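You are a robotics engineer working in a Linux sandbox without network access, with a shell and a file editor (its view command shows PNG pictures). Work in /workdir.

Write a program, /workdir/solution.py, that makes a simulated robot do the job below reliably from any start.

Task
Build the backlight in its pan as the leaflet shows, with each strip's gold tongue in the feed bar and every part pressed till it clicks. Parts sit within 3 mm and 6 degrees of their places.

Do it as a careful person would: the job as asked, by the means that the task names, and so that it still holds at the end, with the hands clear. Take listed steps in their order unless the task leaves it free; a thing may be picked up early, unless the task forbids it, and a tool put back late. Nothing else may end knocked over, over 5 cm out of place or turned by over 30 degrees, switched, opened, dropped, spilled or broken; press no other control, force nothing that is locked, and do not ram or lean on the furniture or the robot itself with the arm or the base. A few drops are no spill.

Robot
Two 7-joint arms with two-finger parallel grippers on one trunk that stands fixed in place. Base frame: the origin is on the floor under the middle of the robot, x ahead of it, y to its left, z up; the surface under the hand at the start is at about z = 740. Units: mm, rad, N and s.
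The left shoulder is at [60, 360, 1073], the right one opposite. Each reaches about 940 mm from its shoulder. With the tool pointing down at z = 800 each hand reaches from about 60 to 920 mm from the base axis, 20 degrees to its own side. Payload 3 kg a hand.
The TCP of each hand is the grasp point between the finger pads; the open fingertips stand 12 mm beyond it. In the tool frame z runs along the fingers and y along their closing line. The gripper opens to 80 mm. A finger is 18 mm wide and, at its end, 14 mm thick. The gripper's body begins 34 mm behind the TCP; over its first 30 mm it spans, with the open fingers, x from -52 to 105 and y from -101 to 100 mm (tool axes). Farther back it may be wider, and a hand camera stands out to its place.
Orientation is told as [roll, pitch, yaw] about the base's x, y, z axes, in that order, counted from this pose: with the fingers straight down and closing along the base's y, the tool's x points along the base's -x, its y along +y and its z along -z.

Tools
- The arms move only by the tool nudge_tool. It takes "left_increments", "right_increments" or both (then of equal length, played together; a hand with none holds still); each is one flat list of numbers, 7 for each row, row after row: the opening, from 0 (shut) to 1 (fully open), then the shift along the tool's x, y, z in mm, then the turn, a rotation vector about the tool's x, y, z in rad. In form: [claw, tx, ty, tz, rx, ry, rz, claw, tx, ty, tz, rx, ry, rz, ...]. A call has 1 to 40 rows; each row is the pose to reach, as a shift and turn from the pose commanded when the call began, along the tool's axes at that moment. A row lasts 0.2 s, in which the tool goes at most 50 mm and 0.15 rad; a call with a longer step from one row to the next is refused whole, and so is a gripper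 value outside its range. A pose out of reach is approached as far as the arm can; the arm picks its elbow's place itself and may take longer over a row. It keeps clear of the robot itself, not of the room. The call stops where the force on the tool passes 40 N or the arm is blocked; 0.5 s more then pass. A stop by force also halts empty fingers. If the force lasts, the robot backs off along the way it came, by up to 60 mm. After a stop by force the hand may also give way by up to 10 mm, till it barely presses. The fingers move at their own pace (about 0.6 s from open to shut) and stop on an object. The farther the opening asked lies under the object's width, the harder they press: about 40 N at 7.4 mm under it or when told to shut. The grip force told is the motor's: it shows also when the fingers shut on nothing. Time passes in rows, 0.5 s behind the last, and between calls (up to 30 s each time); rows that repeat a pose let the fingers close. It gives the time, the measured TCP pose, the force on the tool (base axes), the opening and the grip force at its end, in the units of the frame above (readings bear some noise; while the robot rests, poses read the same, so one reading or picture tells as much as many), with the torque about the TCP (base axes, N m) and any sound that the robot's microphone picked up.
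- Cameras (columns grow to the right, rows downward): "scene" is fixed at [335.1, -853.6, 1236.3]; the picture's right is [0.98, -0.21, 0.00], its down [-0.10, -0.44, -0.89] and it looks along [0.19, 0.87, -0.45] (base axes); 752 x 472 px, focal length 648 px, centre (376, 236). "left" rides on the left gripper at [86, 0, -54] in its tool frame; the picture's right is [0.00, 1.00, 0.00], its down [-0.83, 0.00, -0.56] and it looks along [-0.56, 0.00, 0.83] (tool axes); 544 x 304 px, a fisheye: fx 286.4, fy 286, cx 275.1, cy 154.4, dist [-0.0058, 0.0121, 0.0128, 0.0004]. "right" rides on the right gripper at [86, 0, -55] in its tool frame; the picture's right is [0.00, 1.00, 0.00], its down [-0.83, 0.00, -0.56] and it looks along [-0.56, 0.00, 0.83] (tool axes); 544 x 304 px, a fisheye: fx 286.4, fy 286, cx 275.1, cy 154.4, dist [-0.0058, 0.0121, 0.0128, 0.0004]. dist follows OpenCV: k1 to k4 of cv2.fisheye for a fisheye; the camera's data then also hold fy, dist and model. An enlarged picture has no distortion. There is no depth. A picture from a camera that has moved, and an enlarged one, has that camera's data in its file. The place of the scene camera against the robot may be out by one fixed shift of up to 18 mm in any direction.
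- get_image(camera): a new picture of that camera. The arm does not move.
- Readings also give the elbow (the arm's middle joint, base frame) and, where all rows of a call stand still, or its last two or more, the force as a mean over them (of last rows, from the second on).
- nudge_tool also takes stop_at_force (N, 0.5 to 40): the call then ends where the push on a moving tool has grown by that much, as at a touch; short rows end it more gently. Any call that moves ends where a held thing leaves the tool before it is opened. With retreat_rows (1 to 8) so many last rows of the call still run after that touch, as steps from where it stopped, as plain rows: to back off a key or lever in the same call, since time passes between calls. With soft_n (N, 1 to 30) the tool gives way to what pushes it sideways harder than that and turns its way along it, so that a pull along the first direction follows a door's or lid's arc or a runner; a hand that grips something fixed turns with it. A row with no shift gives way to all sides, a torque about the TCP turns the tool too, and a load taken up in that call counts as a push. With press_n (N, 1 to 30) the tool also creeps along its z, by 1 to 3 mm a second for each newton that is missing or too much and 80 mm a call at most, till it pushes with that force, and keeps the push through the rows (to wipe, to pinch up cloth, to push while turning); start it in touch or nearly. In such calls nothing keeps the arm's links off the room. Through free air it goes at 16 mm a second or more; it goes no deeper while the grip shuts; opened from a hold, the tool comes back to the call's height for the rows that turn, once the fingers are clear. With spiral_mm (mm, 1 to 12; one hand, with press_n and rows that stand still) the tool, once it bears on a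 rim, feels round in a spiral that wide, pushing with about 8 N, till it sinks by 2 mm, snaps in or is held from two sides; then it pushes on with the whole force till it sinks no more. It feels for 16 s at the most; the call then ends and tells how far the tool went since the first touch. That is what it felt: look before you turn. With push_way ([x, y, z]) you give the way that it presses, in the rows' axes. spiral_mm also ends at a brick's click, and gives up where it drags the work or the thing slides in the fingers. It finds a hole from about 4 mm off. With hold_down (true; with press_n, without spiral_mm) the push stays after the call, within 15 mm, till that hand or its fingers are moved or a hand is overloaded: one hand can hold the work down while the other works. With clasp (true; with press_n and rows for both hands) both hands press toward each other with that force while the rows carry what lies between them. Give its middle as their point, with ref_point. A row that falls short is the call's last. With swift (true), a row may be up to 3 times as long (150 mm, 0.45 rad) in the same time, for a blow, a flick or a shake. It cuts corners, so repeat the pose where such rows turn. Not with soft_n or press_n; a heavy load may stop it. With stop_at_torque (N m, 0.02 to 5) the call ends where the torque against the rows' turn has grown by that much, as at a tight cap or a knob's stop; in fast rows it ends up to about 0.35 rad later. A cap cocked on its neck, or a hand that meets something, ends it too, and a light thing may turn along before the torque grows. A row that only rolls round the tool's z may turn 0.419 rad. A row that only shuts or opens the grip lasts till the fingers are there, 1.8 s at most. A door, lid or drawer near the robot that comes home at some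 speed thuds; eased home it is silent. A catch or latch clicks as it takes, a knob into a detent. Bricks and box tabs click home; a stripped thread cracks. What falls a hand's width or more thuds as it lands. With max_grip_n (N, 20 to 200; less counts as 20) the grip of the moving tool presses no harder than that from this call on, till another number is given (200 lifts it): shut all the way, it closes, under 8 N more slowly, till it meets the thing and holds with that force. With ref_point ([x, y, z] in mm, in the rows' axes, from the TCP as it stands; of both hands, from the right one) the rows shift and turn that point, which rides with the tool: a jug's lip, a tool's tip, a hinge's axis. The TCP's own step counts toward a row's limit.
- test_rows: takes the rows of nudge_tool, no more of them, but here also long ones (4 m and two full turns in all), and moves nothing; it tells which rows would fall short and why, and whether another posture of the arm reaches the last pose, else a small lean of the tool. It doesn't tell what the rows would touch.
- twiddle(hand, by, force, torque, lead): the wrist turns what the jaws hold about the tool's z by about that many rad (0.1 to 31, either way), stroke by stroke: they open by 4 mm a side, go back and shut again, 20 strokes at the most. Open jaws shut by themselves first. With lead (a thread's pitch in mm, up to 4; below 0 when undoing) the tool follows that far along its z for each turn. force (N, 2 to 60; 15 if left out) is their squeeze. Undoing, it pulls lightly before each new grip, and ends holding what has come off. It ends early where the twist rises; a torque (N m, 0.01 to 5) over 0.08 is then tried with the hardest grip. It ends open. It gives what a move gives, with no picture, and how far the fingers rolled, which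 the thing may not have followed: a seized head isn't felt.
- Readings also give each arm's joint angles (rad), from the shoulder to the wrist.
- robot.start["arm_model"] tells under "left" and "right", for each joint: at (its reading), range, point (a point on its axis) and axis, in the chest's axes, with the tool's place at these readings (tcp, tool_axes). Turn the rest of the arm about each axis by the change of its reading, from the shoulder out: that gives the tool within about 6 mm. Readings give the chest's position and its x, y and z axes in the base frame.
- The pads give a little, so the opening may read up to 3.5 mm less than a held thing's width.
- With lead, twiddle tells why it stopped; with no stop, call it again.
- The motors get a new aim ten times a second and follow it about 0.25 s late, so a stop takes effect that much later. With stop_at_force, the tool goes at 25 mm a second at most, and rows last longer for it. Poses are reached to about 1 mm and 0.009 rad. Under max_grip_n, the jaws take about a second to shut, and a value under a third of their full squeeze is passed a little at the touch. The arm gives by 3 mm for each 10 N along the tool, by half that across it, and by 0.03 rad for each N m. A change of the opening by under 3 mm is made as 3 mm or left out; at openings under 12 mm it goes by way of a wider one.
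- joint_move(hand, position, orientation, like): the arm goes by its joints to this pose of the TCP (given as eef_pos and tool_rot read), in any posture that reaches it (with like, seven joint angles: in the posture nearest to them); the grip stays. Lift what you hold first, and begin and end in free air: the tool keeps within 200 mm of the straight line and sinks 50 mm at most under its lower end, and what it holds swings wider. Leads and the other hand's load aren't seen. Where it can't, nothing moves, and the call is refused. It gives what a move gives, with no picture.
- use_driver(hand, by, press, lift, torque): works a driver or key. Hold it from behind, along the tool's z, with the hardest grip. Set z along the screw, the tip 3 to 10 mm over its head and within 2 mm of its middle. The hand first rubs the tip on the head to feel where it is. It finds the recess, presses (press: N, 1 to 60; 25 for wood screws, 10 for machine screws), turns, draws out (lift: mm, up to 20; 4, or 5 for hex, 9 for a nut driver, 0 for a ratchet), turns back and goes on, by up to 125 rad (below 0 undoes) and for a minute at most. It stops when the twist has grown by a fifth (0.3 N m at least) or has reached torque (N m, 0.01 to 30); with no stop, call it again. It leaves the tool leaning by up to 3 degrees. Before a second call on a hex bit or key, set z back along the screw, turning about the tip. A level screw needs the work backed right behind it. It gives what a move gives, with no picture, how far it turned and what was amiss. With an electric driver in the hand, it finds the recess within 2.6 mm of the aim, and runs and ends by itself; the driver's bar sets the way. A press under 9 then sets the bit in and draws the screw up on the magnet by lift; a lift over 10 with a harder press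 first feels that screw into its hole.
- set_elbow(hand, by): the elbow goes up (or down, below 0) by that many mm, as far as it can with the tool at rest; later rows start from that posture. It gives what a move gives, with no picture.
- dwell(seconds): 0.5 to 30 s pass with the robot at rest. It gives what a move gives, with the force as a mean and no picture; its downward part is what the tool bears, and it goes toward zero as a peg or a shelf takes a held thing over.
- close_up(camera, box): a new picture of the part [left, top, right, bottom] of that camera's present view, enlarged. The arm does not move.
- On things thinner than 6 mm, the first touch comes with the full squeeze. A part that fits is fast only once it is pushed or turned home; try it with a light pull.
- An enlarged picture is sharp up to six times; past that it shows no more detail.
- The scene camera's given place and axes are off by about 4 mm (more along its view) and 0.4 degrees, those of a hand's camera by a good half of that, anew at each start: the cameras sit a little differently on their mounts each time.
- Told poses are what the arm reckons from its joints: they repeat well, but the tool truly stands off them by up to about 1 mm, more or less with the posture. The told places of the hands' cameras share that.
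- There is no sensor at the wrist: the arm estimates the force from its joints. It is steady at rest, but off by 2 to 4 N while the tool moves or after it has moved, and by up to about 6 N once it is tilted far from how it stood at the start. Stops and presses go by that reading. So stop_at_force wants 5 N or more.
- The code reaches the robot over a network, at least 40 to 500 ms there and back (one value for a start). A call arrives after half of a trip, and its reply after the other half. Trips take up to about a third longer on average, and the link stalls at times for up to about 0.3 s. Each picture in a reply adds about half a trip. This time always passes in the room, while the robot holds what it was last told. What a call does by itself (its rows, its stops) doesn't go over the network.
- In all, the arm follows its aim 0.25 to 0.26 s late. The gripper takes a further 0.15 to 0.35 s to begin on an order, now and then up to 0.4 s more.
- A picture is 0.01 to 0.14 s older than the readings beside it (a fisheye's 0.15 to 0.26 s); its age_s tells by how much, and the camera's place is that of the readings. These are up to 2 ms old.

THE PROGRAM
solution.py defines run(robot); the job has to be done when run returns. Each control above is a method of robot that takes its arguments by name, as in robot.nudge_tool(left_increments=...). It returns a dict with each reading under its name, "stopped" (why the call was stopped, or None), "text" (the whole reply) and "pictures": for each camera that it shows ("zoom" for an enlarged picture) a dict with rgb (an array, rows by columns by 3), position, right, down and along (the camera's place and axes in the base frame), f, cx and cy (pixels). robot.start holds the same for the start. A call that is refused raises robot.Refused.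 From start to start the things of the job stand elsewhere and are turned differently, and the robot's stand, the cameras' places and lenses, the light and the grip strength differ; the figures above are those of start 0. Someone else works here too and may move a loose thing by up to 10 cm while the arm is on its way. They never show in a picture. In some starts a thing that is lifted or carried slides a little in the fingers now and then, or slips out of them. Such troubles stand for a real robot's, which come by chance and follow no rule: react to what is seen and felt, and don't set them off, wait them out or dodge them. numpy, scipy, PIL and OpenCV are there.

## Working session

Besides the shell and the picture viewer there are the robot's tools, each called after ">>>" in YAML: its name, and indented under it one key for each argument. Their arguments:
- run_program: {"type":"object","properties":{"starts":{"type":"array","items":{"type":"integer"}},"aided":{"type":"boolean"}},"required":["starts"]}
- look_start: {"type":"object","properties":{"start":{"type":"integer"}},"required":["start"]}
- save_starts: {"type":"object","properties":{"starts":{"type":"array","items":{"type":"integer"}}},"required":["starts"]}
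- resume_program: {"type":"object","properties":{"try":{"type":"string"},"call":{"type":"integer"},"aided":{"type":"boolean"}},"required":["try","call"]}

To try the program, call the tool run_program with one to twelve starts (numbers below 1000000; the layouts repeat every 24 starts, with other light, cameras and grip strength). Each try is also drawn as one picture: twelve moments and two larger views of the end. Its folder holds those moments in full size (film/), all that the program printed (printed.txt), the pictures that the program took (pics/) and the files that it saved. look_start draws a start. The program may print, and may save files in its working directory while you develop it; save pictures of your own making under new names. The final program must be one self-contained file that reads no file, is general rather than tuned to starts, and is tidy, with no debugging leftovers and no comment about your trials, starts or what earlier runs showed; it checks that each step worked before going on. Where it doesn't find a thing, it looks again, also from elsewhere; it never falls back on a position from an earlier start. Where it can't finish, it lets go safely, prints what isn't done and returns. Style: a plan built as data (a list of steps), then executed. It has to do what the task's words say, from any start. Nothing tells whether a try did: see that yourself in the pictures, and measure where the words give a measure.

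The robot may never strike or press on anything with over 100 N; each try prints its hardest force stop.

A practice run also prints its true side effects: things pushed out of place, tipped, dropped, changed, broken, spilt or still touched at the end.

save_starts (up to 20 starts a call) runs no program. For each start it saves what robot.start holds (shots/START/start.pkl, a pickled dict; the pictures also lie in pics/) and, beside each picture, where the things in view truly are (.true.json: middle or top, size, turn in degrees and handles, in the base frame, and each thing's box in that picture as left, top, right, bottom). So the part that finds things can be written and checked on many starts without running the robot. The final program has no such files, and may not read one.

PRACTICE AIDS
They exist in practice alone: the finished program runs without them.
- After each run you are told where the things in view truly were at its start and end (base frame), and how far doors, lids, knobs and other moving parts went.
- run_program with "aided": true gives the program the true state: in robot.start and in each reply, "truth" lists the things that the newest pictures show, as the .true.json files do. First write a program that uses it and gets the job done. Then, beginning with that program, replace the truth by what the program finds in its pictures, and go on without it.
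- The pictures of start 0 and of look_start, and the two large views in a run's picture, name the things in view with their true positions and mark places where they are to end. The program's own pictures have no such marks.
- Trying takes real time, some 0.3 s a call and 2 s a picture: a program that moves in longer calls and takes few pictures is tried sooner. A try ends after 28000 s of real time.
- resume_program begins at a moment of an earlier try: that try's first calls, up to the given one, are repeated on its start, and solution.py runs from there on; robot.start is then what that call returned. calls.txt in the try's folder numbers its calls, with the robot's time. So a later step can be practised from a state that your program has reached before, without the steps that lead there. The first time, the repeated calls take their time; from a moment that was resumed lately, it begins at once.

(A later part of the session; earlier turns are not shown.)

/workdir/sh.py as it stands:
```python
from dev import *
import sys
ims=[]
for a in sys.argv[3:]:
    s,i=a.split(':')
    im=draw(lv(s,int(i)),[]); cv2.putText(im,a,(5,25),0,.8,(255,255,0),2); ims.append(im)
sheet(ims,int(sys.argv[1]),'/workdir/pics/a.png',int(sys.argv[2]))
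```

```bash
cd /workdir; export OMP_NUM_THREADS=1 OPENBLAS_NUM_THREADS=1; python3 sh.py 3 500 053_329:41 053_329:43 053_329:45; grep -E "^\s*27[5-9]|^\s*28[0-8]" runs/053_start329/calls.txt | cut -c1-200; grep -h "hold \[" runs/05*_start*/log.txt runs/04*_start*/log.txt | awk '{print $NF}' | sort -n | head -40 | tr '\n' ' '
```

```text
275 516.7 s nudge_tool
276 518.6 s nudge_tool
277 523.7 s nudge_tool
278 523.9 s close_up
279 525.3 s nudge_tool
280 526.6 s nudge_tool
281 527.9 s nudge_tool
282 529.4 s nudge_tool
283 530.9 s nudge_tool
284 532.4 s nudge_tool
285 534.7 s nudge_tool
286 536.4 s nudge_tool
287 543.0 s nudge_tool
288 544.3 s nudge_tool
0.26 0.39 0.45 0.49 0.51 0.54 0.55 0.55 0.55 0.55 0.56 0.57 0.57 0.59 0.59 0.59 0.59 0.59 0.59 0.61 0.62 0.62 0.62 0.63 0.63 0.64 0.64 0.65 0.65 0.65 0.65 0.65 0.65 0.66 0.66 0.67 0.67 0.67 0.67 0.67 
```

View /workdir/pics/a.png

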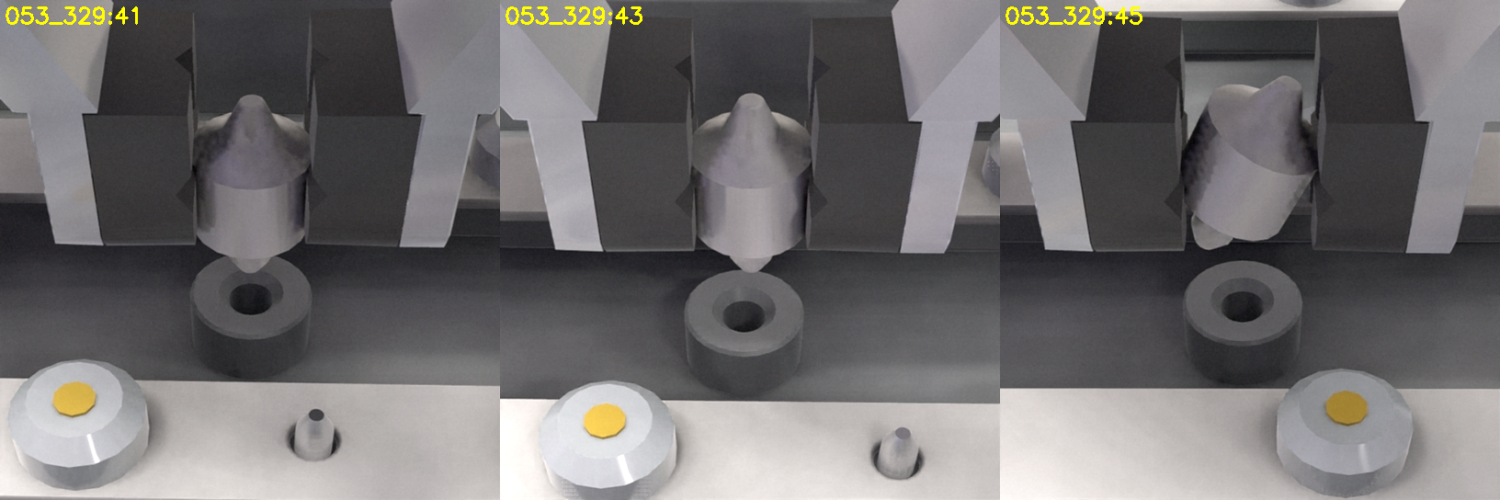

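```bash
cd /workdir; cat src/a_geom.py src/b_models.py
```

```text
"""Builds the backlight in its pan: feed bar, four light strips, five support pins, two end rails.

Each hand first calibrates its camera on its own finger pads and on the pan. Then, for each step
of the plan, a part is found, gripped, measured in the fingers, set on its seat and pressed till
its click is heard. Poses are 4 x 4 matrices; units are mm, rad and N.
"""
import copy
import functools
import itertools
from dataclasses import dataclass, replace

import cv2
import numpy as np
from numpy.linalg import inv, norm
from scipy import ndimage
from scipy.linalg import block_diag
from scipy.spatial import cKDTree
from scipy.spatial.transform import Rotation

PI = np.pi


# ---------------------------------------------------------------- geometry

def frame(xyz=(0, 0, 0), yaw=0.0, pitch=0.0, roll=0.0):
    pose = np.eye(4)
    pose[:3, :3] = Rotation.from_euler("xyz", [roll, pitch, yaw]).as_matrix()
    pose[:3, 3] = xyz
    return pose


def facing(place, target):
    """The frame at a place whose z points at a target."""
    ray = target - place
    return frame(place, np.arctan2(ray[1], ray[0]), np.arccos(ray[2] / norm(ray)))


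def levelled(pose):
    """The frame with the place and the heading of a pose, but upright."""
    return frame(pose[:3, 3], angles(pose)[0])


def twist(six):
    """The pose made of a shift and a rotation vector."""
    pose = np.eye(4)
    pose[:3, :3] = cv2.Rodrigues(np.array(six[3:], float))[0]
    pose[:3, 3] = six[:3]
    return pose


def turn_of(pose):
    return Rotation.from_matrix(pose[:3, :3]).as_rotvec()


def angles(pose):
    """Yaw, pitch and roll of a pose."""
    return np.array([np.arctan2(pose[1, 0], pose[0, 0]), -np.arcsin(np.clip(pose[2, 0], -1, 1)),
                     np.arctan2(pose[2, 1], pose[2, 2])])


def apply(pose, points):
    return np.asarray(points, float) @ pose[:3, :3].T + pose[:3, 3]


def shifted(pose, by):
    pose = pose.copy()
    pose[:3, 3] += by
    return pose


def raised(pose, by):
    return shifted(pose, (0, 0, by))


def is_upright(pose):
    return pose[2, 2] > 0.95


def wrap(angle):
    return (angle + PI) % (2 * PI) - PI


def box(xs, ys, zs):
    """The corners of a box."""
    return np.array(list(itertools.product(xs, ys, zs)), float)


def lathe(profile, x=0.0, y=0.0):
    """Points of an upright round solid with the given (radius, height) profile."""
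    turn = np.arange(24) * PI / 12
    return np.vstack([np.c_[x + r * np.cos(turn), y + r * np.sin(turn), np.full(24, z)] for r, z in profile])


def block(xs, ys, zs, step=2.5):
    """Points that fill a box."""
    return box(*(np.linspace(a, b, int(np.ceil((b - a) / step)) + 1) for a, b in (xs, ys, zs)))


# ---------------------------------------------------------------- what things look like

def brighter(fall):
    return fall.mean(-1)


def darker(fall):
    return -fall.mean(-1)


def redder(fall):
    return fall[..., 0]


def paler(fall):
    return fall[..., ::2].mean(-1)


def yellower(fall):
    return fall[..., :2].mean(-1) - fall[..., 2]


def greener(fall):
    return fall[..., 1] - fall[..., 0]


def blacker(fall):
    return np.maximum(-1.5 * greener(fall), 0.5 * darker(fall))


def unlike(fall):
    return norm(fall, axis=-1) / np.sqrt(3)


@dataclass(eq=False)
class Patch:
    """Convex solids with one outline; `cue` rates a change of colour from its outside to its inside."""
    solids: list
    cue: callable
    spacing: float = 1.0
    only: callable = None
    on_hand: bool = False


# The hand's frame: origin at the TCP, z up along the fingers, y their closing line, the camera at -x.
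FINGERTIP = 12.2
CAMERA_AT = np.array([-86.0, 0.0, 54.0])
PAD = [-8.8, 9.5, -9.6, 5.0]


def gripper_boxes(opening, stroke=0):
    """Boxes round the fingertips, as they close by `stroke`, the fingers, body, rear box, camera, bracket and wrist."""
    gap, inner = opening / 2, (opening - stroke) / 2
    return [((-9, 9), (inner, gap + 15), (-FINGERTIP, 9)), ((-9, 9), (-gap - 15, -inner), (-FINGERTIP, 9)),
            ((-11, 11), (gap, gap + 27), (7, 40)), ((-11, 11), (-gap - 27, -gap), (7, 40)),
            ((-22, 22), (-102, 102), (34, 60)), ((-32, 32), (-104, 104), (60, 130)),
            ((30, 53), (-28, 28), (56, 115)), ((-112, -70), (-15, 15), (44, 90)),
            ((-85, -30), (-8, 8), (66, 115)), ((-55, 55), (-90, 90), (115, 280))]


def pad_shape(opening):
    """The outer and lower edges of the black pads, on the side that faces the camera."""
    gap = opening / 2
    faces = [box([PAD[0]], (side * gap, side * (gap + PAD[1])), (PAD[2], PAD[3])) for side in (1, -1)]
    return [Patch(faces, darker, 0.15, lambda p: (abs(p[:, 1]) > gap + 1) & (p[:, 2] < PAD[3] - 1), True)]


# The pan's frame: origin in the middle of its underside, y along its length toward the feed bar.
SOCKETS = np.array([(48, 75, 12), (48, -85, 12), (0, -5, 12), (-48, 75, 12), (-48, -85, 12)], float)
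RIBS = (72, 24, -24, -72)


def socket_shape(sockets):
    return [Patch([lathe([(7.2, z)], x, y) for x, y, z in sockets], brighter),
            Patch([lathe([(3.95, z)], x, y) for x, y, z in sockets], darker, 0.6)]


RIM_SHAPE = [Patch([box((-97.8, 97.8), (s * 150.2, s * 152.8), [25.8]) for s in (1, -1)]
                   + [box((s * 95.2, s * 97.8), (-152.8, 152.8), [25.8]) for s in (1, -1)], brighter, 4)]


def rib_shape(x):
    return [Patch([box((x - 4.65, x + 4.65), (-130.7, 99.7), [11.3])], brighter, 6)]


# The fixture in the pan's frame: a green mat with guides for the pan, rests for the long parts, cups that hold a pin
# upright, and the leaflets.
MAT_X, MAT_Y, MAT_THICKNESS = (-203, 151), (-310, 310), 12
TABLE_EDGE = -223
MAT_HEIGHT = 740 + MAT_THICKNESS
HOLDER_TOP = 10
HOLDERS = np.array([(-166, -35 - 46 * k, HOLDER_TOP) for k in range(5)], float)
FIXTURE_TOPS = np.vstack(
    [block((-98, 98), (y, y + 2.5), (26, 26), 4) for y in (-152.8, 150.3)]
    + [block((x, x + 2.5), (-153, 153), (26, 26), 4) for x in (-97.8, 95.3)]
    + [block((x - 4.7, x + 4.7), (-131, 100), (11.3, 11.3), 10) for x in RIBS]
    + [[(x, 68, 18.5), (x, -102, 18.5)] for x in RIBS]
    + [lathe([(7.3, z)], x, y)[::2] for x, y, z in (*SOCKETS, *HOLDERS)]
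    + [block((x - 4, x + 4), ys, (12, 12), 8) for x in (72, -58) for ys in ((178, 300), (-210, -178))]
    + [block((-184, -148), (y - 4, y + 4), (12, 12), 8) for y in (75, 185)]
    + [block((-30, 30), (y, y), (8, 8), 8) for y in (163, -163)] + [block((-108, -108), (-60, 60), (8, 8), 8)]
    + [block((x, x), (-450, 450), (z, z), 6) for x, z in ((MAT_X[0], 0), (TABLE_EDGE, -MAT_THICKNESS))]
    + [apply(frame((MAT_X[1], 0, 0), pitch=-0.944), block((0, 330), (-210, 530), (0, 0), 15))])


def in_pan(places):
    return (abs(places[..., :2]) < (98, 153)).all(-1)


def ground(places):
    """The height of the pan's floor, the mat, the table or the room's floor under places."""
    x, y = places[..., 0], places[..., 1]
    return np.select([in_pan(places), (x > MAT_X[0]) & (abs(y) < MAT_Y[1]), x > TABLE_EDGE],
                     [3, 0, -MAT_THICKNESS], -MAT_HEIGHT)


def within(u, v, us, vs):
    return (u >= us[0]) & (u <= us[1]) & (v >= vs[0]) & (v <= vs[1])


def paleness(rgb):
    return np.log(rgb.min(-1) + 15)


def greyness(rgb):
    """0 for the green of the mat, 1 for what has no green tint."""
    return np.clip(1 - (rgb[..., 1] - rgb[..., 0]) / (rgb[..., 1] + rgb[..., 0] + 10) / 0.16, 0, 1)


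def blackness(rgb):
    return greyness(rgb) * np.clip((125 - rgb.max(-1)) / 65, 0, 1)


def greenness(rgb):
    return (rgb[..., 1] - rgb[..., 0]) / 50


def saturation(rgb):
    return np.ptp(rgb, axis=-1) / (rgb.max(-1) + 30)


@dataclass(eq=False)
class Kind:
    """A kind of part. Its frame has the origin under its middle, x along it and z up."""
    name: str
    solids: list
    shape: list
    width: float
    grips: list
    press_at: tuple
    let_go_between: tuple  # heights above the seat between which its pegs, socket or wall guide it
    knobs: tuple = ()  # grips on a clip or a lens, which need no room beside the part
    turns: tuple = (0, PI)
    feature: callable = paleness
    pattern: callable = None
    face: Patch = None  # what shows only while it is the right way up
    held_shape: list = None  # its outline over the pan, where that tells more
    back: "Kind" = None  # what it looks like when it is overturned
    edgewise: "Kind" = None  # what it looks like and how it is taken when it stands on a long edge
    rolls: tuple = (0, 0.55, -0.55)  # by which it may be turned about its length with that look
    side_shape: list = None  # its outline when it lies on its side

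    def bulk(self):
        return np.vstack([block(*zip(solid.min(0), solid.max(0)), 6) if len(solid) == 8 else solid[::2]
                          for solid in self.solids])


def grips(offsets, heights, yaws=(0, PI)):
    return [frame(yaw=yaw) @ frame((x, 0, z)) for x, z, yaw in itertools.product(offsets, heights, yaws)]


def knob_grips(places):
    return [frame((x, y, 2.3 + FINGERTIP), yaw) for x in places for y in (0, 3, -3) for yaw in (PI / 2, -PI / 2)]


def edgewise(kind, places, shape):
    """A bar or strip on its edge is taken over a clip or lens, at one of the places along it."""
    middle = kind.bulk[:, 2].max() / 2
    return replace(kind, shape=shape, rolls=(1.8, -1.8), pattern=lambda u, v: kind.pattern(u, 2 * v),
                   grips=[frame((x, 0, middle), roll=roll) @ grip for x in places for roll in (PI / 2, -PI / 2)
                          for grip in grips((0,), (5.7, 8.7))])


OVERTURN = frame((0, 0, 1.6), roll=PI)  # lays the plate of a bar or a strip on its back
EDGEWISE_WIDTH = 10  # the fingers shut farther than this on a bar or a strip that stands on its edge

CLIPS = (-72, -24, 24, 72)
BAR_HOLES = [lathe([(2.55, 1.4)], x) for x in (-48, 48)]
BAR_PLATE = box((-88, 88), (-9, 9), (0, 1.6))
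BAR_CLIPS = [box((x + a, x + b), (-8.1, 8.1), (1.6, top)) for x in CLIPS
             for a, b, top in ((-9.5, 9.5, 2.6), (-9.5, -7.4, 9.4), (7.4, 9.5, 9.4))]
BAR = Kind(
    "feed bar", [BAR_PLATE, *BAR_CLIPS],
    [Patch(BAR_CLIPS, redder, 2), Patch(BAR_HOLES + BAR_CLIPS, unlike, 0.7, lambda p: p[:, 2] < 1.5)],
    width=18, grips=grips((0, 24, -24, 48, -48, 72, -72), (7.2, 10.2, 11.7)), knobs=knob_grips(CLIPS),
    press_at=(0, 0, 1.6), let_go_between=(4.2, 5.9),
    pattern=lambda u, v: within(u, v, (-96, 96), (-11, 11)) * np.where((abs(u % 48 - 24) < 10) & (abs(v) < 9), 1, -1),
    face=Patch(BAR_CLIPS, redder, 1, lambda p: abs(p[:, 1]) < 7))
BAR.held_shape = [*BAR.shape, Patch(BAR.solids, greener, 3, lambda p: (abs(p[:, :2]) > (87, 8.5)).any(1))]
BAR.back = replace(
    BAR, shape=[Patch([BAR_PLATE], greener, 3), Patch(BAR_HOLES, unlike, 0.7)], feature=greenness,
    pattern=lambda u, v: 2 * within(u, v, (-88, 88), (-9, 9)) - 1 * within(u, v, (-100, 100), (-16, 16)))
BAR.edgewise = edgewise(BAR, (16, -16, 32, -32, 64, -64, 80, -80), BAR.held_shape[::2])

LEDS, STRIP_HOLES = (95, 40.5, -14, -68.5, -123), (70, -100)
STRIP_PLATE, TONGUE = box((-134, 116), (-8, 8), (0, 1.6)), box((115, 134), (-6, 6), (0, 1.6))
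LED_DISCS = Patch([lathe([(2.2, 7.6)], x) for x in LEDS], yellower, 0.7)
STRIP = Kind(
    "light strip", [STRIP_PLATE, TONGUE, *(lathe([(7.5, 1.6), (7.5, 5), (5, 7.6)], x) for x in LEDS)],
    [Patch([STRIP_PLATE], brighter, 6), Patch([lathe([(2.45, 0.9)], x) for x in STRIP_HOLES], darker, 0.7),
     LED_DISCS, Patch([STRIP_PLATE, TONGUE], redder, 1.5, lambda p: (p[:, 0] > 115.9) | (p[:, 0] < -133.9))],
    width=16, grips=grips(np.arange(-108, 109, 13.5), (5.2, 9.2, 11.7)), knobs=knob_grips(LEDS[:4]),
    press_at=(14, 0, 1.6), let_go_between=(2.8, 5.2), turns=(0,), face=LED_DISCS,
    pattern=lambda u, v: 2 * within(u, v, (-134, 116), (-8, 8)) - 1 * within(u, v, (-146, 128), (-14, 14)))
STRIP.back = replace(STRIP, shape=[patch for patch in STRIP.shape if patch is not LED_DISCS])
STRIP.edgewise = edgewise(STRIP, LEDS, [Patch(STRIP.solids, paler, 6, lambda p: p[:, 2] < 1.7),
                                        Patch(STRIP.solids, paler, 1.2, lambda p: p[:, 2] > 2.2),
                                        Patch([TONGUE], yellower, 1.5, lambda p: p[:, 0] > 116.5)])


def rail_shape(body):
    return [Patch([body], blacker, 3, lambda p: abs(p[:, 0]) < 93.6),
            Patch([body], blacker, 0.7, lambda p: abs(p[:, 0]) > 93.6)]


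RAIL_BODY = box((-94.1, 94.1), (-6.85, 6.85), (0, 12))
RAIL = Kind(
    "end rail", [RAIL_BODY], rail_shape(RAIL_BODY), side_shape=rail_shape(box((-94.1, 94.1), (-5.8, 5.8), (0, 13.7))),
    width=13.7, grips=grips((-12, -40, -70, -87, 87), (14, 19)), press_at=(0, 0, 12), let_go_between=(-3, 2.5),
    feature=blackness,
    pattern=lambda u, v: 2 * within(u, v, (-95, 95), (-8, 8)) - 1 * within(u, v, (-110, 110), (-15, 15)))

ROUND = tuple(np.arange(24) * PI / 12)
STEM = 7
PIN_SOLIDS = [lathe([(1.3, 0), (2.5, 2), (2.5, STEM)]), lathe([(6.5, STEM), (6.5, 16.5), (3, 18.5)]),
              lathe([(3, 18.5), (1.3, 22)])]
PIN_MIDDLE = frame((0, 0, 11.7))
PIN_RESTS = ((PI / 2, 6.5), (2.34, 8.2))  # tilt and height of the middle of a pin on its side or on its cone
PIN = Kind("support pin", PIN_SOLIDS, [Patch(PIN_SOLIDS, paler, 0.6)], width=13,
           grips=grips((0, 4, -4), (21.3,), ROUND), press_at=(0, 0, 22), let_go_between=(0, 2.6), turns=ROUND,
           held_shape=[Patch(PIN_SOLIDS, unlike, 0.6)])

HOLDER_SHAPE = [Patch([lathe([(7.5, -HOLDER_TOP), (7.5, -0.5), (7, 0)])], lambda fall: -greener(fall)),
                Patch([lathe([(3.9, 0)])], darker, 0.6)]


@dataclass(eq=False)
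class Part:
    kind: Kind
    pose: np.ndarray
    inspected: bool = False

    @property
    def bulk(self):
        return apply(self.pose, self.kind.bulk)

    @property
    def fallen(self):
        return self.kind is PIN and not is_upright(self.pose)

    @property
    def cant(self):
        """By how much a long part is rolled off its underside, unless that is little."""
        roll = angles(self.pose)[2]
        return roll if abs(roll) > 0.2 and self.kind is not PIN else 0

    @property
    def overturned(self):
        return self.kind.back is not None and self.pose[2, 2] < -0.5

    @property
    def on_edge(self):
        return self.kind.edgewise is not None and abs(self.pose[2, 2]) <= 0.5

    @property
    def look(self):
        return self.kind.edgewise if self.on_edge else self.kind.back if self.overturned else self.kind
```

```bash
cd /workdir; cat src/c_view.py; cat dev.py; cat mkres.py; grep -H "hold \[" runs/05*_start*/log.txt runs/04*_start*/log.txt runs/03*_start*/log.txt | awk '$NF<0.6' | cut -c1-150
```

```text
# ---------------------------------------------------------------- pictures and outline fitting

class View:
    """An enlarged picture of a hand's camera, with the hand's pose at the time."""

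    def __init__(self, picture, hand_pose, mount, opening, gain):
        self.rgb = picture["rgb"].astype(np.float32) * np.float32(gain)
        self.f = picture["f"]
        self.centre = np.array([picture["cx"], picture["cy"]]) - 0.5
        self.hand_pose, self.opening = hand_pose, opening
        self.camera = hand_pose @ mount
        self.clear = np.zeros(self.rgb.shape[:2], np.uint8)
        self.clear[3:-3, 3:-3] = 1
        self.hide(hand_pose, [box(*b) for b in gripper_boxes(opening)[:6]])

    def pixels(self, local):
        """Pixels of points given in the camera's frame."""
        return self.centre + self.f * local[..., :2] / np.maximum(local[..., 2:], 1.0)

    def project(self, points):
        return self.pixels(apply(inv(self.camera), points))

    def hide(self, pose, solids):
        """Marks what these convex solids cover as not to be seen."""
        for solid in solids:
            grown = solid + np.sign(solid - solid.mean(0))
            hull = cv2.convexHull(np.clip(self.project(apply(pose, grown)), -3e4, 3e4).astype(np.int32))
            cv2.fillConvexPoly(self.clear, hull, 0)

    def shows(self, pixels):
        column = np.clip(np.rint(pixels[..., 0]), 0, self.clear.shape[1] - 1).astype(int)
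        row = np.clip(np.rint(pixels[..., 1]), 0, self.clear.shape[0] - 1).astype(int)
        return self.clear[row, column] > 0

    def colours(self, pixels):
        return cv2.remap(self.rgb, pixels.astype(np.float32), None, cv2.INTER_LINEAR,
                         borderMode=cv2.BORDER_REPLICATE)

    def chart(self, grid):
        """The colours at a grid of points, and which of the points are in sight."""
        pixels = self.project(grid)
        return self.colours(pixels), self.shows(pixels)


def outline(view, to_camera, patch):
    """Points on the visible outline of a patch, with their outward normals in the picture."""
    hulls = []
    for solid in patch.solids:
        local = apply(to_camera, solid)
        if local[:, 2].min() < 2:
            continue
        pixels = view.pixels(local)
        order = cv2.convexHull(pixels.astype(np.float32), returnPoints=False)[:, 0]
        order = np.r_[order, order[0]]
        sides = np.diff(pixels[order], axis=0)
        normals = sides[:, ::-1] * (1, -1) / (norm(sides, axis=1, keepdims=True) + 1e-9)
        hulls.append((solid[order], normals, (normals * pixels[order[:-1]]).sum(1)))
    points, outward = [np.zeros((0, 3))], [np.zeros((0, 2))]
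    for corners, normals, _ in hulls:
        way = np.r_[0, np.cumsum(norm(np.diff(corners, axis=0), axis=1))]
        at = np.arange(patch.spacing / 2, way[-1], patch.spacing)
        points.append(np.column_stack([np.interp(at, way, c) for c in corners.T]))
        outward.append(normals[np.searchsorted(way, at) - 1])
    points, outward = np.vstack(points), np.vstack(outward)
    pixels = view.pixels(apply(to_camera, points))
    keep = (view.shows(pixels) | patch.on_hand) & (patch.only(points) if patch.only else True)
    for _, normals, offsets in hulls:
        keep &= ((pixels + 0.3 * outward) @ normals.T - offsets).max(1) > 0
    return points[keep], outward[keep]


class Edges:
    """The edges that a picture has within `reach` mm of the outline of a shape."""

    def __init__(self, view, to_camera, shape, reach):
        lines = [outline(view, to_camera, patch) for patch in shape]
        self.view, self.cuts = view, np.cumsum([len(points) for points, _ in lines])[:-1]
        self.points, self.normals = (np.vstack(column) for column in zip(*lines))
        local = apply(to_camera, self.points)
        scale = view.f / local[:, 2]
        self.noise = np.hypot(0.3, 0.08 * scale)
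        self.found, self.weight = view.pixels(local), np.zeros(len(local))
        if not len(local):
            return
        ticks = np.arange(-24, 25)
        step = np.maximum(reach * scale / 20, 0.4)
        colours = view.colours(self.found[:, None] + (step[:, None] * ticks)[..., None] * self.normals[:, None])
        fall = -ndimage.gaussian_filter1d(colours, 1.5, axis=1, order=1)
        contrast = np.vstack([patch.cue(part) for patch, part in zip(shape, np.split(fall, self.cuts))])
        span = np.maximum(reach * scale, 1.6) / step
        inner = contrast[:, 1:-1]
        peaks = (inner >= contrast[:, :-2]) & (inner > contrast[:, 2:]) & (abs(ticks[1:-1]) <= span[:, None])
        merit = np.where(peaks, inner * (1 - 0.5 * (ticks[1:-1] / span[:, None]) ** 2), 0)
        rows, best = np.arange(len(local)), merit.argmax(1) + 1
        before, peak, after = (contrast[rows, best + k] for k in (-1, 0, 1))
        between = np.clip(0.5 * (after - before) / np.maximum(2 * peak - before - after, 1e-6), -0.5, 0.5)
        self.found = self.found + (step * (ticks[best] + between))[:, None] * self.normals
        strength = peak / (colours[rows, best].mean(1) + 25)
        self.weight = np.clip(strength / 0.012 - 0.5, 0, 1) * (merit.max(1) > 0)

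    def misses(self, to_camera):
        """How far the outline lies from the edges, in units of their noise."""
        return ((self.view.pixels(apply(to_camera, self.points)) - self.found) * self.normals).sum(1) / self.noise

    def hits(self, to_camera):
        """For each patch, which points of its outline have an edge on them."""
        return np.split((self.weight > 0.3) & (abs(self.misses(to_camera)) < 3), self.cuts)


SWELL = 0.5  # pixels by which blur and glare make a patch look larger or smaller


def adjust(sightings, spread, reaches):
    """Finds the small parameters that lay outlines on edges.

    `sightings(x)` lists (view, pose in the camera's frame, shape); `spread` is how large each
    parameter is expected to be. Gives the parameters and the share of the outlines that lies on edges.
    """
    spread = np.array(spread, float)
    x = np.zeros(len(spread))
    for reach in reaches:
        edges = [Edges(*sighting, reach) for sighting in sightings(x * spread)]
        weight = np.hstack([e.weight for e in edges])

        def misses(at):
            return np.hstack([e.misses(s[1]) for e, s in zip(edges, sightings(at * spread))])

        miss = misses(x)
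        slope = np.column_stack([(misses(x + 1e-3 * unit) - miss) / 1e-3 for unit in np.eye(len(x))])
        swell = block_diag(*(part[:, None] for e in edges for part in np.split(SWELL / e.noise, e.cuts)))
        slope, start = np.hstack([slope, swell]), np.r_[x, np.zeros(swell.shape[1])]
        change = np.zeros(len(start))
        for tolerance in np.geomspace(max(6 * reach, 2), max(reach, 1.5), 8):
            trust = 0.1 * weight / (1 + ((miss + slope @ change) / tolerance) ** 2) ** 2
            weighted = slope.T * trust
            change = -np.linalg.solve(weighted @ slope + np.eye(len(start)), weighted @ miss + start)
        x = x + change[:len(x)]
    tally = {}
    for edge, (_, pose, shape) in zip(edges, sightings(x * spread)):
        for patch, hits in zip(shape, edge.hits(pose)):
            tally.setdefault(patch, []).extend(hits)
    return x * spread, np.mean([np.mean(hits) for hits in tally.values() if len(hits) >= 10] or [0])


def fit(shape, pose, views, spread, reaches=(3, 2, 1, 0.6), about=None):
    """Refines the pose of a shape; gives it with the share of its outline that lies on edges.

    `spread` holds the expected shifts and turns, in the frame `about` or else in the shape's own.
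    """
    about = pose if about is None else about
    starts, rest = [inv(view.camera) @ about for view in views], inv(about) @ pose
    x, share = adjust(lambda x: [(v, s @ twist(x) @ rest, shape) for v, s in zip(views, starts)], spread, reaches)
    return about @ twist(x) @ rest, share


import glob,pickle,time
exec(''.join(open(f).read() for f in sorted(glob.glob('/workdir/src/[a-y]_*.py'))))
from vis import load,sheet
np.set_printoptions(precision=2,suppress=True,linewidth=200)
def told(p): T=np.eye(4); T[:3]=np.column_stack([p['right'],p['down'],p['along'],p['position']]); return T
def readpose(r,h): return frame(r[h+'_eef_pos'],*r[h+'_tool_rot'][::-1])
def tmount(s,h):
    d=pickle.load(open(f'/workdir/shots/{s}/start.pkl','rb')); return inv(readpose(d,h))@told(d['pictures'][h])
def mkview(p,h,tm,mount=None): return View(p,readpose(p['read'],h),tm if mount is None else mount,p['read'][h+'_gripper_width'],1)
def draw(view,items,k=1,crop=False):
    im=cv2.resize(np.clip(255*(view.rgb/255)**.8,0,255).astype(np.uint8),None,fx=k,fy=k,interpolation=cv2.INTER_CUBIC); U=[]
    for pose,shape in items:
        T=inv(view.camera)@pose; e=Edges(view,T,shape,.6); ok=(e.weight>.3)&(abs(e.misses(T))<3)
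        for u,o in zip(view.pixels(apply(T,e.points)),ok):
            u=(u+.5)*k-.5; U.append(u); cv2.circle(im,tuple(np.rint(u).astype(int)),1 if k>1 else 0,(0,255,255) if o else (255,0,0),-1)
    if crop and U:
        a=np.maximum(np.min(U,0)-25,0).astype(int); b=(np.max(U,0)+25).astype(int); im=im[a[1]:b[1],a[0]:b[0]]
    return im[::-1,::-1].copy()

NOM=np.array([[0,0.827,0.5622,-85.62],[1,0,0,0],[0,0.5622,-0.827,54.16],[0,0,0,1]])
def six(E): return np.r_[E[:3,3],Rotation.from_matrix(E[:3,:3]).as_rotvec()*1e3]
def LOG(*a): print(*[np.round(x, 2) if isinstance(x, (float, np.floating, np.ndarray, list)) else x for x in a])
SHOW=[0]
def DEBUG(name,pan,found):
    if SHOW[0]: print(name,(lambda t:' '.join(t.split()).replace('[ ','['))(' | '.join(f"{(inv(pan)@p)[:3,3].round().astype(int)} {np.degrees(angles(p)).round().astype(int)} {s:.2f}" for p,s in sorted(found,key=lambda r:-r[1])[:SHOW[0]])))
def rd(n): return glob.glob(f'/workdir/runs/{n}*' if '_' not in n else f'/workdir/runs/{n.replace("_","_start")}')[0]
def lv(run,i):
    d=pickle.load(open(f'{rd(run)}/v{i:03d}.pkl','rb')); d['rgb']=cv2.imdecode(d['png'],1)
    v=View(d,d['hand'],d['mount'],d['opening'],d['gain']); v.pan=d['pan']; v.side=d['side']; return v
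def show(run,ids,cols=4,size=450):
    ims=[]
    for i in ids:
        im=draw(lv(run,i),[]); cv2.putText(im,str(i),(5,25),0,.8,(255,255,0),2); ims.append(im)
    sheet(ims,cols,'/workdir/pics/a.png',size)
"""mkres.py run view experiment.py : builds solution.py for resume_program; the experiment defines main(job)."""
from dev import *
import sys,os
run,i=sys.argv[1],int(sys.argv[2]); D={}
for k in range(1,i+1):
    d=pickle.load(open(f'{rd(run)}/v{k:03d}.pkl','rb')); D[d['side']]=(d['mount'].tolist(),d['gain'].tolist()); pan=d['pan']
s=pickle.load(open('shots/0/start.pkl','rb'))
model={h:{'point':[list(map(float,s['arm_model'][h]['point'][0]))]} for h in D}
open('x_res.py','w').write(f'''
def _run(robot):
    robot.start = dict(robot.start, arm_model={model}, pictures={{h: robot.get_image(camera=h)['pictures'][h] for h in ('left', 'right')}})
    robot.start.update({{k: v for k, v in robot.dwell(seconds=0.5).items() if k != 'pictures'}})
    job = Job(robot, PLAN); job.pan = np.array({pan.tolist()}); job.uncalibrated = []
    for arm in job.arms:
        arm.mount, arm.gain = map(np.array, {D}[arm.side]); arm.opening = min(arm.width, 80)
        arm.parked_joints = np.array([-0.1, -0.8, -0.2, 2.8, -0.2, 1.1, -0.2]) * ((1,) * 7 if arm.sign < 0 else (-1, 1, -1, 1, -1, 1, -1))
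    job.active = min(job.arms, key=lambda a: a.pose[2, 3] - norm((a.pose - a.parking)[:3, 3]))
    main(job)
'''+open(sys.argv[3]).read())
os.system('./build.sh x_res.py')
runs/053_start322/log.txt:[v45 c266]   hold [ 0.   -0.01  1.21 -0.   -0.    0.  ] 0.55
runs/053_start325/log.txt:[v143 c732]   hold [-0.    0.    0.64 -0.   -0.    0.  ] 0.55
runs/053_start326/log.txt:[v47 c279]   hold [-0.  -0.   0.4  0.   0.  -0. ] 0.55
runs/053_start329/log.txt:[v45 c278]   hold [-0.01 -0.03 -6.97  0.    0.   -0.  ] 0.26
runs/053_start331/log.txt:[v49 c281]   hold [ 0.   -0.   -0.54  0.   -0.    0.  ] 0.57
runs/041_start293/log.txt:[v47 c279]   hold [-0.02  0.03 -6.34  0.    0.   -0.  ] 0.45
runs/041_start294/log.txt:[v21 c56]   hold [  1.26  -0.03   1.91   0.05 -92.58  -6.73] 0.59
runs/041_start294/log.txt:[v66 c378]   hold [ 0.24  0.    0.28  0.   -0.    0.  ] 0.54
runs/041_start296/log.txt:[v43 c239]   hold [ 0.    0.    1.35 -0.   -0.   -0.  ] 0.57
runs/041_start298/log.txt:[v52 c337]   hold [ 0.05 -0.    0.05 -0.   -0.   -0.  ] 0.56
runs/044_start0/log.txt:[v68 c470]   hold [ -0.63   0.03  -0.44  -1.07  -0.11 -26.45] 0.49
runs/044_start0/log.txt:[v69 c480]   hold [ 1.77  0.12 -0.06 -0.53  4.35 -4.25] 0.59
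runs/044_start0/log.txt:[v70 c492]   hold [ 5.06  0.05 -3.05 -0.59 -6.62 -6.16] 0.55
runs/044_start0/log.txt:[v109 c727]   hold [ 0.03  0.01  0.51 -0.28  8.86  0.54] 0.59
runs/044_start0/log.txt:[v111 c748]   hold [-0.1   0.01  0.12 -0.15 10.75 -0.01] 0.59
runs/045_start302/log.txt:[v51 c322]   hold [ 0.05 -0.    0.15  0.   -0.    0.  ] 0.59
runs/045_start304/log.txt:[v70 c399]   hold [ 0.   -0.    1.63 -0.   -0.    0.  ] 0.51
runs/045_start307/log.txt:[v73 c384]   hold [-0.09 -0.   -0.1   0.   -0.    0.  ] 0.59
runs/047_start303/log.txt:[v49 c305]   hold [-0.91 -0.01 -2.96 -0.   -0.   -0.  ] 0.39
runs/030_start170/log.txt:[v32 c81]   hold [  0.66   0.24  -0.21  -0.41 -12.36  -1.27] 0.59
runs/031_start240/log.txt:[v53 c330]   hold [ 0.06 -0.    0.06 -0.   -0.   -0.  ] 0.55
runs/031_start242/log.txt:[v80 c379]   hold [-0.67  0.01 -0.63  0.   -0.   -0.  ] 0.57
runs/031_start242/log.txt:[v124 c619]   hold [ 0.13 -0.    0.12 -0.   -0.   -0.  ] 0.57
runs/031_start245/log.txt:[v49 c319]   hold [-0.    0.01  1.65 -0.    0.    0.  ] 0.58
runs/031_start250/log.txt:[v53 c349]   hold [-0.04 -0.   -0.04  0.    0.   -0.  ] 0.57
runs/031_start251/log.txt:[v45 c255]   hold [ 0.01  0.01 -4.28 -0.   -0.    0.  ] 0.47
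runs/032_start195/log.txt:[v69 c302]   hold [-0.35 -0.   -0.32  0.    0.    0.  ] 0.51
runs/032_start195/log.txt:[v73 c325]   hold [0.   0.   0.47 0.   0.   0.  ] 0.44
runs/032_start195/log.txt:[v78 c377]   hold [-0.56 -0.   -0.53  0.   -0.    0.  ] 0.49
runs/032_start205/log.txt:[v67 c278]   hold [ 0.   -0.    0.87 -0.    0.    0.  ] 0.4
runs/032_start205/log.txt:[v85 c344]   hold [ 0.16  0.    0.51  0.   -0.    0.  ] 0.43
runs/032_start205/log.txt:[v86 c352]   hold [ 0.04  0.    0.13 -0.    0.    0.  ] 0.55
runs/032_start205/log.txt:[v87 c361]   hold [-0.07 -0.   -0.22  0.    0.   -0.  ] 0.47
runs/032_start205/log.txt:[v88 c369]   hold [-0.   -0.   -0.02  0.    0.    0.  ] 0.47
runs/032_start205/log.txt:[v89 c375]   hold [-0.   -0.   -0.01 -0.    0.   -0.  ] 0.45
runs/032_start205/log.txt:[v90 c384]   hold [-0.01 -0.   -0.03 -0.    0.   -0.  ] 0.47
runs/032_start205/log.txt:[v91 c393]   hold [ 0.04  0.    0.14 -0.   -0.    0.  ] 0.52
runs/032_start205/log.txt:[v92 c404]   hold [ 0.09  0.    0.3  -0.    0.    0.  ] 0.5
runs/032_start205/log.txt:[v93 c410]   hold [-0.15 -0.   -0.5  -0.    0.   -0.  ] 0.48
runs/032_start205/log.txt:[v111 c477]   hold [-0.01 -0.03 -5.32  0.    0.    0.  ] 0.46
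runs/032_start205/log.txt:[v129 c541]   hold [-0.   -0.    1.84 -0.   -0.   -0.  ] 0.43
runs/032_start205/log.txt:[v130 c550]   hold [ 0.01  0.01 -5.68  0.    0.    0.  ] 0.38
runs/032_start205/log.txt:[v148 c617]   hold [ 0.    0.    1.13 -0.   -0.   -0.  ] 0.44
runs/032_start205/log.txt:[v149 c625]   hold [ 0.    0.    0.04 -0.   -0.    0.  ] 0.47
runs/032_start205/log.txt:[v151 c645]   hold [-0.   0.   0.1  0.  -0.  -0. ] 0.55
runs/032_start205/log.txt:[v174 c751]   hold [-0.01  0.   -0.03  0.    0.   -0.  ] 0.37
runs/032_start214/log.txt:[v65 c258]   hold [-0.    0.01  1.84 -0.   -0.   -0.  ] 0.4
runs/032_start214/log.txt:[v74 c339]   hold [ 0.    0.01  1.02 -0.    0.    0.  ] 0.54
runs/032_start215/log.txt:[v54 c173]   hold [-0.01 -0.    2.4   0.   -0.   -0.  ] 0.49
runs/032_start215/log.txt:[v65 c272]   hold [ 0.    0.    1.37  0.   -0.    0.  ] 0.5
runs/034_start253/log.txt:[v56 c368]   hold [ 0.   -0.    1.18  0.    0.    0.  ] 0.59
runs/034_start254/log.txt:[v43 c243]   hold [ 0.    0.    2.13  0.   -0.    0.  ] 0.59
runs/034_start261/log.txt:[v42 c217]   hold [ 0.   -0.    0.31  0.    0.   -0.  ] 0.49
runs/038_start266/log.txt:[v63 c366]   hold [-0.29  0.   -0.33  0.   -0.    0.  ] 0.56
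runs/038_start266/log.txt:[v67 c392]   hold [-0.01  0.01  2.78  0.   -0.    0.  ] 0.45
runs/038_start274/log.txt:[v67 c378]   hold [ 0.01 -0.    1.56 -0.    0.   -0.  ] 0.51
runs/039_start264/log.txt:[v56 c285]   hold [ 0.    0.01 -2.4  -0.    0.   -0.  ] 0.38
runs/039_start264/log.txt:[v67 c387]   hold [-0.01  0.    1.34 -0.    0.   -0.  ] 0.59
runs/039_start277/log.txt:[v50 c224]   hold [-1.21 -0.01 -3.94  0.    0.    0.  ] 0.48
runs/039_start277/log.txt:[v51 c231]   hold [-0.05 -0.   -0.15 -0.    0.    0.  ] 0.42
runs/039_start283/log.txt:[v60 c362]   hold [ 0.    0.   -0.06 -0.    0.    0.  ] 0.57
```

```bash
cd /workdir; export OMP_NUM_THREADS=1 OPENBLAS_NUM_THREADS=1; python3 sh.py 4 380 053_329:45 041_293:47 047_303:49 031_251:45 039_264:56 039_277:50 032_205:111 032_205:130; cat src/d_find.py
```

```text
# ---------------------------------------------------------------- finding things

def level(pose, xs, ys, z, step):
    """A grid of points at one height of a frame."""
    x, y = np.meshgrid(np.arange(*xs, step), np.arange(*ys, step), indexing="ij")
    return apply(pose, np.dstack([x, y, np.full(x.shape, z)]))


def chart(views, grid, feature):
    """A feature of colour over a grid; near and steep views count most."""
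    total, weights = 0, 0
    for view in views:
        colours, seen = view.chart(grid)
        rays = view.camera[:3, 3] - grid
        weight = seen * (100 * rays[..., 2] / (rays ** 2).sum(-1)) ** 2 * rays[..., 2] ** 4 / (rays ** 2).sum(-1) ** 2
        total, weights = total + weight * feature(colours), weights + weight
    values = total / np.maximum(weights, 1e-12)
    return np.where(weights > 0, values, np.median(values[weights > 0]) if weights.any() else 0).astype(np.float32)


@functools.cache
def kernel(pattern, turn, step):
    half = int(230 / step)
    x, y = np.mgrid[-half:half + 1, -half:half + 1] * step
    marks = pattern(x * np.cos(turn) + y * np.sin(turn), y * np.cos(turn) - x * np.sin(turn))
    spare = half - abs(np.argwhere(marks) - half).max(0)
    marks = marks[spare[0]:len(marks) - spare[0], spare[1]:len(marks) - spare[1]]
    return np.float32((marks > 0) / (marks > 0).sum() - (marks < 0) / (marks < 0).sum())


def spot(view, grid, feature, pattern, turns, least, count=1):
    """Poses on a grid at which a pattern, positive inside and negative round about, best matches a view."""
    values = chart([view], grid, feature)
    along = grid[1, 0] - grid[0, 0]
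    scores = np.array([cv2.filter2D(values, -1, kernel(pattern, turn, round(norm(along), 2)),
                                    borderType=cv2.BORDER_REPLICATE) for turn in turns])
    poses = []
    while len(poses) < count and scores.max() > least:
        turn, *cell = np.unravel_index(scores.argmax(), scores.shape)
        poses.append(frame(grid[tuple(cell)], np.arctan2(along[1], along[0]) + turns[turn]))
        in_line = (abs(apply(inv(poses[-1]), grid)) < (150, 14, 1)).all(-1)
        scores[(abs(np.sin(turns - turns[turn])) < 0.25)[:, None, None] & in_line] = least
    return poses


def best_views(views, points, count=2):
    """The views that show most of the points, from near and from above."""
    def merit(view):
        ray = view.camera[:3, 3] - points.mean(0)
        return view.shows(view.project(points)).mean() ** 3 * ray[2] ** 2 / norm(ray) ** 3

    ranked = sorted(views, key=merit, reverse=True)
    return [view for view in ranked[:count] if merit(view) >= 0.4 * merit(ranked[0])]


def find_pan(view):
    """The rough pose of the pan: a grey oblong with green mat all round it."""
    def pattern(u, v):
        return 1 * within(u, v, (-98, 98), (-153, 153)) + within(u, v, (-110, 110), (-165, 165)) \
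            - within(u, v, (-135, 135), (-183, 183))

    grid = level(np.eye(4), (250, 950), (-500, 500), MAT_HEIGHT + 13, 4)
    poses = spot(view, grid, greyness, pattern, np.linspace(-0.5, 0.5, 21), 0.45)
    return next((raised(pose, -13) for pose in poses), None)


def find_sockets(view, pan):
    """The pose of the pan from its five sockets, near a rough pose."""
    def pattern(u, v):
        radius = np.min([np.hypot(u - x, v - y) for x, y, _ in SOCKETS], 0)
        return 1 * ((radius > 4) & (radius < 7)) - (radius < 2.8)

    grid = level(pan, (-100, 100), (-130, 130), 12, 0.7)
    poses = spot(view, grid, paleness, pattern, np.linspace(-0.12, 0.12, 21), 0.25)
    return next((raised(pose, -12) for pose in poses), None)


def calibration(views, mount, pan):
    """The camera's pose on the hand and the pan's pose that agree with the pads and sockets as seen."""
    fingers = copy.copy(views[0])
    fingers.rgb = np.max([view.rgb for view in views], 0)
    pads, sockets = pad_shape(fingers.opening), socket_shape(SOCKETS)
    x, _ = adjust(lambda x: [(fingers, inv(mount @ frame(x)), pads)], (3, 3, 3), (6, 4, 2, 1))
    mount = mount @ frame(x)
    views[1].camera = views[1].hand_pose @ mount
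    pan = find_sockets(views[1], pan)
    if pan is None:
        return None

    def sightings(x):
        to_camera = inv(mount @ twist(x[:6]))
        return [(view, to_camera @ inv(view.hand_pose) @ pan @ twist(x[6:]), sockets) for view in views] \
            + [(fingers, to_camera, pads)]

    x, share = adjust(sightings, (2, 2, 2, 0.002, 0.002, 0.002, 3, 3, 3, 0, 0, 0.02), (2.5, 2, 1, 0.6, 0.6))
    LOG("calibrated", x, share, (pan @ twist(x[6:]))[:3, 3])
    return (mount @ twist(x[:6]), pan @ twist(x[6:])) if share > 0.5 else None


def best_first(results):
    return sorted(results, key=lambda result: -result[1])


def best_fit(fits, enough=0.8):
    """The first of the fits that is good enough, or else the best."""
    tried = []
    for pose, share in fits:
        if share > enough:
            return pose, share
        tried.append((pose, share))
    return best_first(tried)[0]


def fit_lying(kind, *terms):
    """Fits a part that may lie on its underside or on its side."""
    return best_fit(fit(shape, *terms) for shape in (kind.shape, kind.side_shape) if shape)


def apart(parts, taken):
    """Those of the parts, taken in turn, that are not just further sightings of another."""
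    kept = []
    for part in parts:
        gaps = [cKDTree(other.bulk[:, :2]).query(part.bulk[:, :2])[0] for other in taken + kept
                if part.kind in (other.kind, PIN)]
        if all(np.median(gap) > 5 for gap in gaps):
            kept.append(part)
    return kept


def sight_long_parts(kind, pan, views, known):
    """Yields poses of bars, strips or rails with their shares, first near the known poses and then anywhere."""
    def in_one_view(view, guess):
        sight = facing(guess[:3, 3], view.camera[:3, 3])
        pose, _ = fit(kind.shape, guess, [view], (5, 5, 12, 0.015, 0.015, 0.015), (10, 7, 5, 3), sight)
        return fit(kind.shape, pose, [view], (3, 3, 4, 0.06, 0.08, 0.02), (4, 2.5, 1), levelled(pose))

    def in_all_views(pose):
        chosen = best_views(views, apply(pose, kind.bulk), 3)
        pose, share = fit_lying(kind, pose, chosen, (3, 3, 5, 0.08, 0.04, 0.01), (4, 3, 2, 1.5, 0.8), levelled(pose))
        if pose[2, 3] > pan[2, 3] + 2.5:
            return pose, share
        return fit_lying(kind, frame((*pose[:2, 3], pan[2, 3]), angles(pose)[0]), chosen, (2, 2, 0, 0, 0, 0.01))

    for pose, share in map(in_all_views, known):
        yield pose, share + 0.08
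    top, middle = kind.shape[0].solids[0][:, 2].max(), kind.solids[0][:, 0].mean()
    starts = [frame((middle + x, 0, -top), yaw, roll=roll) @ frame((-middle, 0, 0))
              for roll in kind.rolls for x in (0, 15, -15) for yaw in ((0,) if PI in kind.turns else (0, PI))]
    guesses = [(rank, view, guess) for view in views for rank, guess in enumerate(
        spot(view, mat_level(pan, 16, 2), kind.feature, kind.pattern, np.arange(60) * PI / 60, 0.2, 5))]
    for _, view, guess in sorted(guesses, key=lambda entry: entry[0]):
        place = apply(inv(pan), guess[:3, 3])
        if MAT_X[0] < place[0] < MAT_X[1] - 20 and view.shows(view.project(apply(guess, kind.bulk))).mean() > 0.5:
            pose, share = best_fit(in_one_view(view, guess @ start) for start in starts)
            if share > 0.45:
                ray = view.camera[:3, 3] - pose[:3, 3]
                yield best_fit(in_all_views(shifted(pose, rise * ray / ray[2])) for rise in (0, 7, -7))


def find_long_parts(kind, count, pan, views, known, taken):
    """Up to `count` parts of a kind, either way up, the best match first; clear ones are masked out of the views."""
    def shows_face(pose):
        if kind.face is None:
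            return chart(views, level(pose, (-80, 80), (-3, 4), 9, 3), kind.feature).mean() > 0.5
        chosen = best_views(views, apply(pose, kind.bulk), 3)
        return fit([kind.face], pose, chosen, (1, 1, 1, 0, 0, 0), (1.5, 0.8))[1] > 0.5

    def sightings():
        for pose, share in sight_long_parts(kind, pan, views, known):
            yield pose, share * shows_face(pose)
        for pose, share in sight_long_parts(kind.back, pan, views, []) if kind.back else ():
            yield pose @ OVERTURN, 0.9 * share * (not shows_face(pose))
        for pose, share in sight_long_parts(kind.edgewise, pan, views, []) if kind.edgewise else ():
            yield pose, 0.9 * share * Part(kind, pose).on_edge

    found = []
    for pose, share in sightings() if count else ():
        local = inv(pan) @ pose
        places = apply(local, kind.bulk)
        highest = 33 if in_pan(places).any() else 23 if abs(local[1, 3]) < MAT_Y[1] - 7 else 2
        is_far_wall = kind is RAIL and places[:, 0].min() > 60 and abs(local[1, 3]) < 120  # dark on its inner side
        if share < 0.55 or local[2, 3] - 7 * abs(local[2, 1]) > highest or is_far_wall:
            continue
        found.append((pose, share))
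        if share > 0.82:
            for view in views:
                view.hide(pose, kind.solids)
            if sum(share > 0.82 for _, share in found) == count:
                break
    DEBUG(kind.name, pan, found)
    return apart([Part(kind, pose) for pose, _ in best_first(found)], taken)[:count]


def mat_level(pan, height, step):
    return level(pan, (TABLE_EDGE - 20, MAT_X[1] + 90), (MAT_Y[0] - 30, MAT_Y[1] + 30), height, step)


def blobs(views, grid, feature, least, count):
    """Places of a 1.5 mm grid where a spot of a pin's size stands out, with how much it does."""
    values = chart(views, grid, feature)
    smooth = ndimage.gaussian_filter(values, 1)
    around = [ndimage.shift(smooth, (9.5 * np.cos(a), 9.5 * np.sin(a)), order=0, mode="nearest") for a in ROUND[::2]]
    scores = ndimage.gaussian_filter(values, 2.2) - np.sort(around, 0)[-2]
    summits = (scores == ndimage.maximum_filter(scores, 11)) & (scores > least)
    return best_first(zip(grid[summits], scores[summits]))[:count]


def find_pins(pan, views):
    """Likely places of pins, the likeliest first; each is taken to stand until it is seen from near."""
    found = [blob for height in (12, 5, 6 - MAT_THICKNESS)
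             for blob in blobs(views, mat_level(pan, height, 1.5)[:-60], paleness, 0.1, 25)]
    DEBUG("pin", pan, [(frame(p), s) for p, s in found])
    return [Part(PIN, frame(place) @ inv(PIN_MIDDLE)) for place, _ in best_first(found)]


def read_pin(pan, place, views):
    """How a pin stands or lies, from near views of which the first looks straight down on it."""
    def trial(middle, tilt, spread):
        guess = middle @ frame(pitch=tilt) @ inv(PIN_MIDDLE)
        pose, _ = fit(PIN.shape, guess, views, spread, (5, 4, 3, 2, 1), middle)
        return pose, np.mean([fit(PIN.shape, pose, [view], (1, 1, 1, 0, 0, 0), (1, 0.6))[1] for view in views])

    near = blobs(views[:1], level(frame(place), (-24, 24), (-24, 24), 0, 1.5), paleness, 0.05, 3)
    if not near:
        return None
    place = apply(inv(pan), min(near, key=lambda blob: norm(blob[0] - place) - 30 * blob[1])[0])
    floor = pan @ frame((*place[:2], ground(place)))
    fits = [trial(raised(floor, height) @ PIN_MIDDLE, 0, (3, 3, 1, 0, 0, 0)) for height in (0, HOLDER_TOP - STEM)]
    if best_first(fits)[0][1] < 0.85:
        fits += [trial(floor @ frame((0, 0, height), yaw), tilt, (3, 3, 0, 0, 0, 0.3))
                 for tilt, height in PIN_RESTS for yaw in ROUND[::2]]
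    if best_first(fits)[0][1] < 0.75:
        fits += [trial(floor @ frame((0, 0, height), yaw), tilt, (3, 3, 4, 0, 0.2, 0.3))
                 for tilt in (1.2, 2) for height in (9, 16) for yaw in ROUND[::3]]
    DEBUG("read_pin", pan, fits)
    pose, share = best_first(fits)[0]
    x, y, z = pose[:3, 2]
    LOG("  pin", apply(inv(pan), (pose @ PIN_MIDDLE)[:3, 3]), pose[:3, 2], share)
    if share < 0.66:
        return None
    return frame(pose[:3, 3]) if is_upright(pose) else frame(pose[:3, 3], np.arctan2(y, x), np.arccos(z))


def find_clutter(pan, views):
    """Points that fill the coloured things beside the mat: slim ones count as tall, wide ones as low."""
    grid = level(pan, (TABLE_EDGE, 200), (-440, 440), 5 - MAT_THICKNESS, 6)
    beside = abs(apply(inv(pan), grid)[..., 1]) > MAT_Y[1] + 6
    charts = [view.chart(grid) for view in views]
    coloured = np.all([(saturation(colours) > 0.2) | ~seen for colours, seen in charts], 0)
    labels, count = ndimage.label(coloured & beside & np.any([seen for _, seen in charts], 0))
    feet = [grid[labels == label] for label in range(1, count + 1)]
    return np.vstack([np.zeros((0, 3))] + [foot + (0, 0, z) for foot in feet if len(foot) > 2
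                                           for z in (np.arange(15, 110, 15) if len(foot) < 90 else (35,))])


def finger_gain(view):
    """The colour balance that makes the white fingers and black pads of the open hand grey."""
    colours, _ = view.chart(apply(view.hand_pose, np.stack(
        [block((-9, -9), sorted((s * 42, s * 52)), (-8, 4), 1) for s in (1, -1)])))
    return colours.mean() / colours.mean((0, 1))
```

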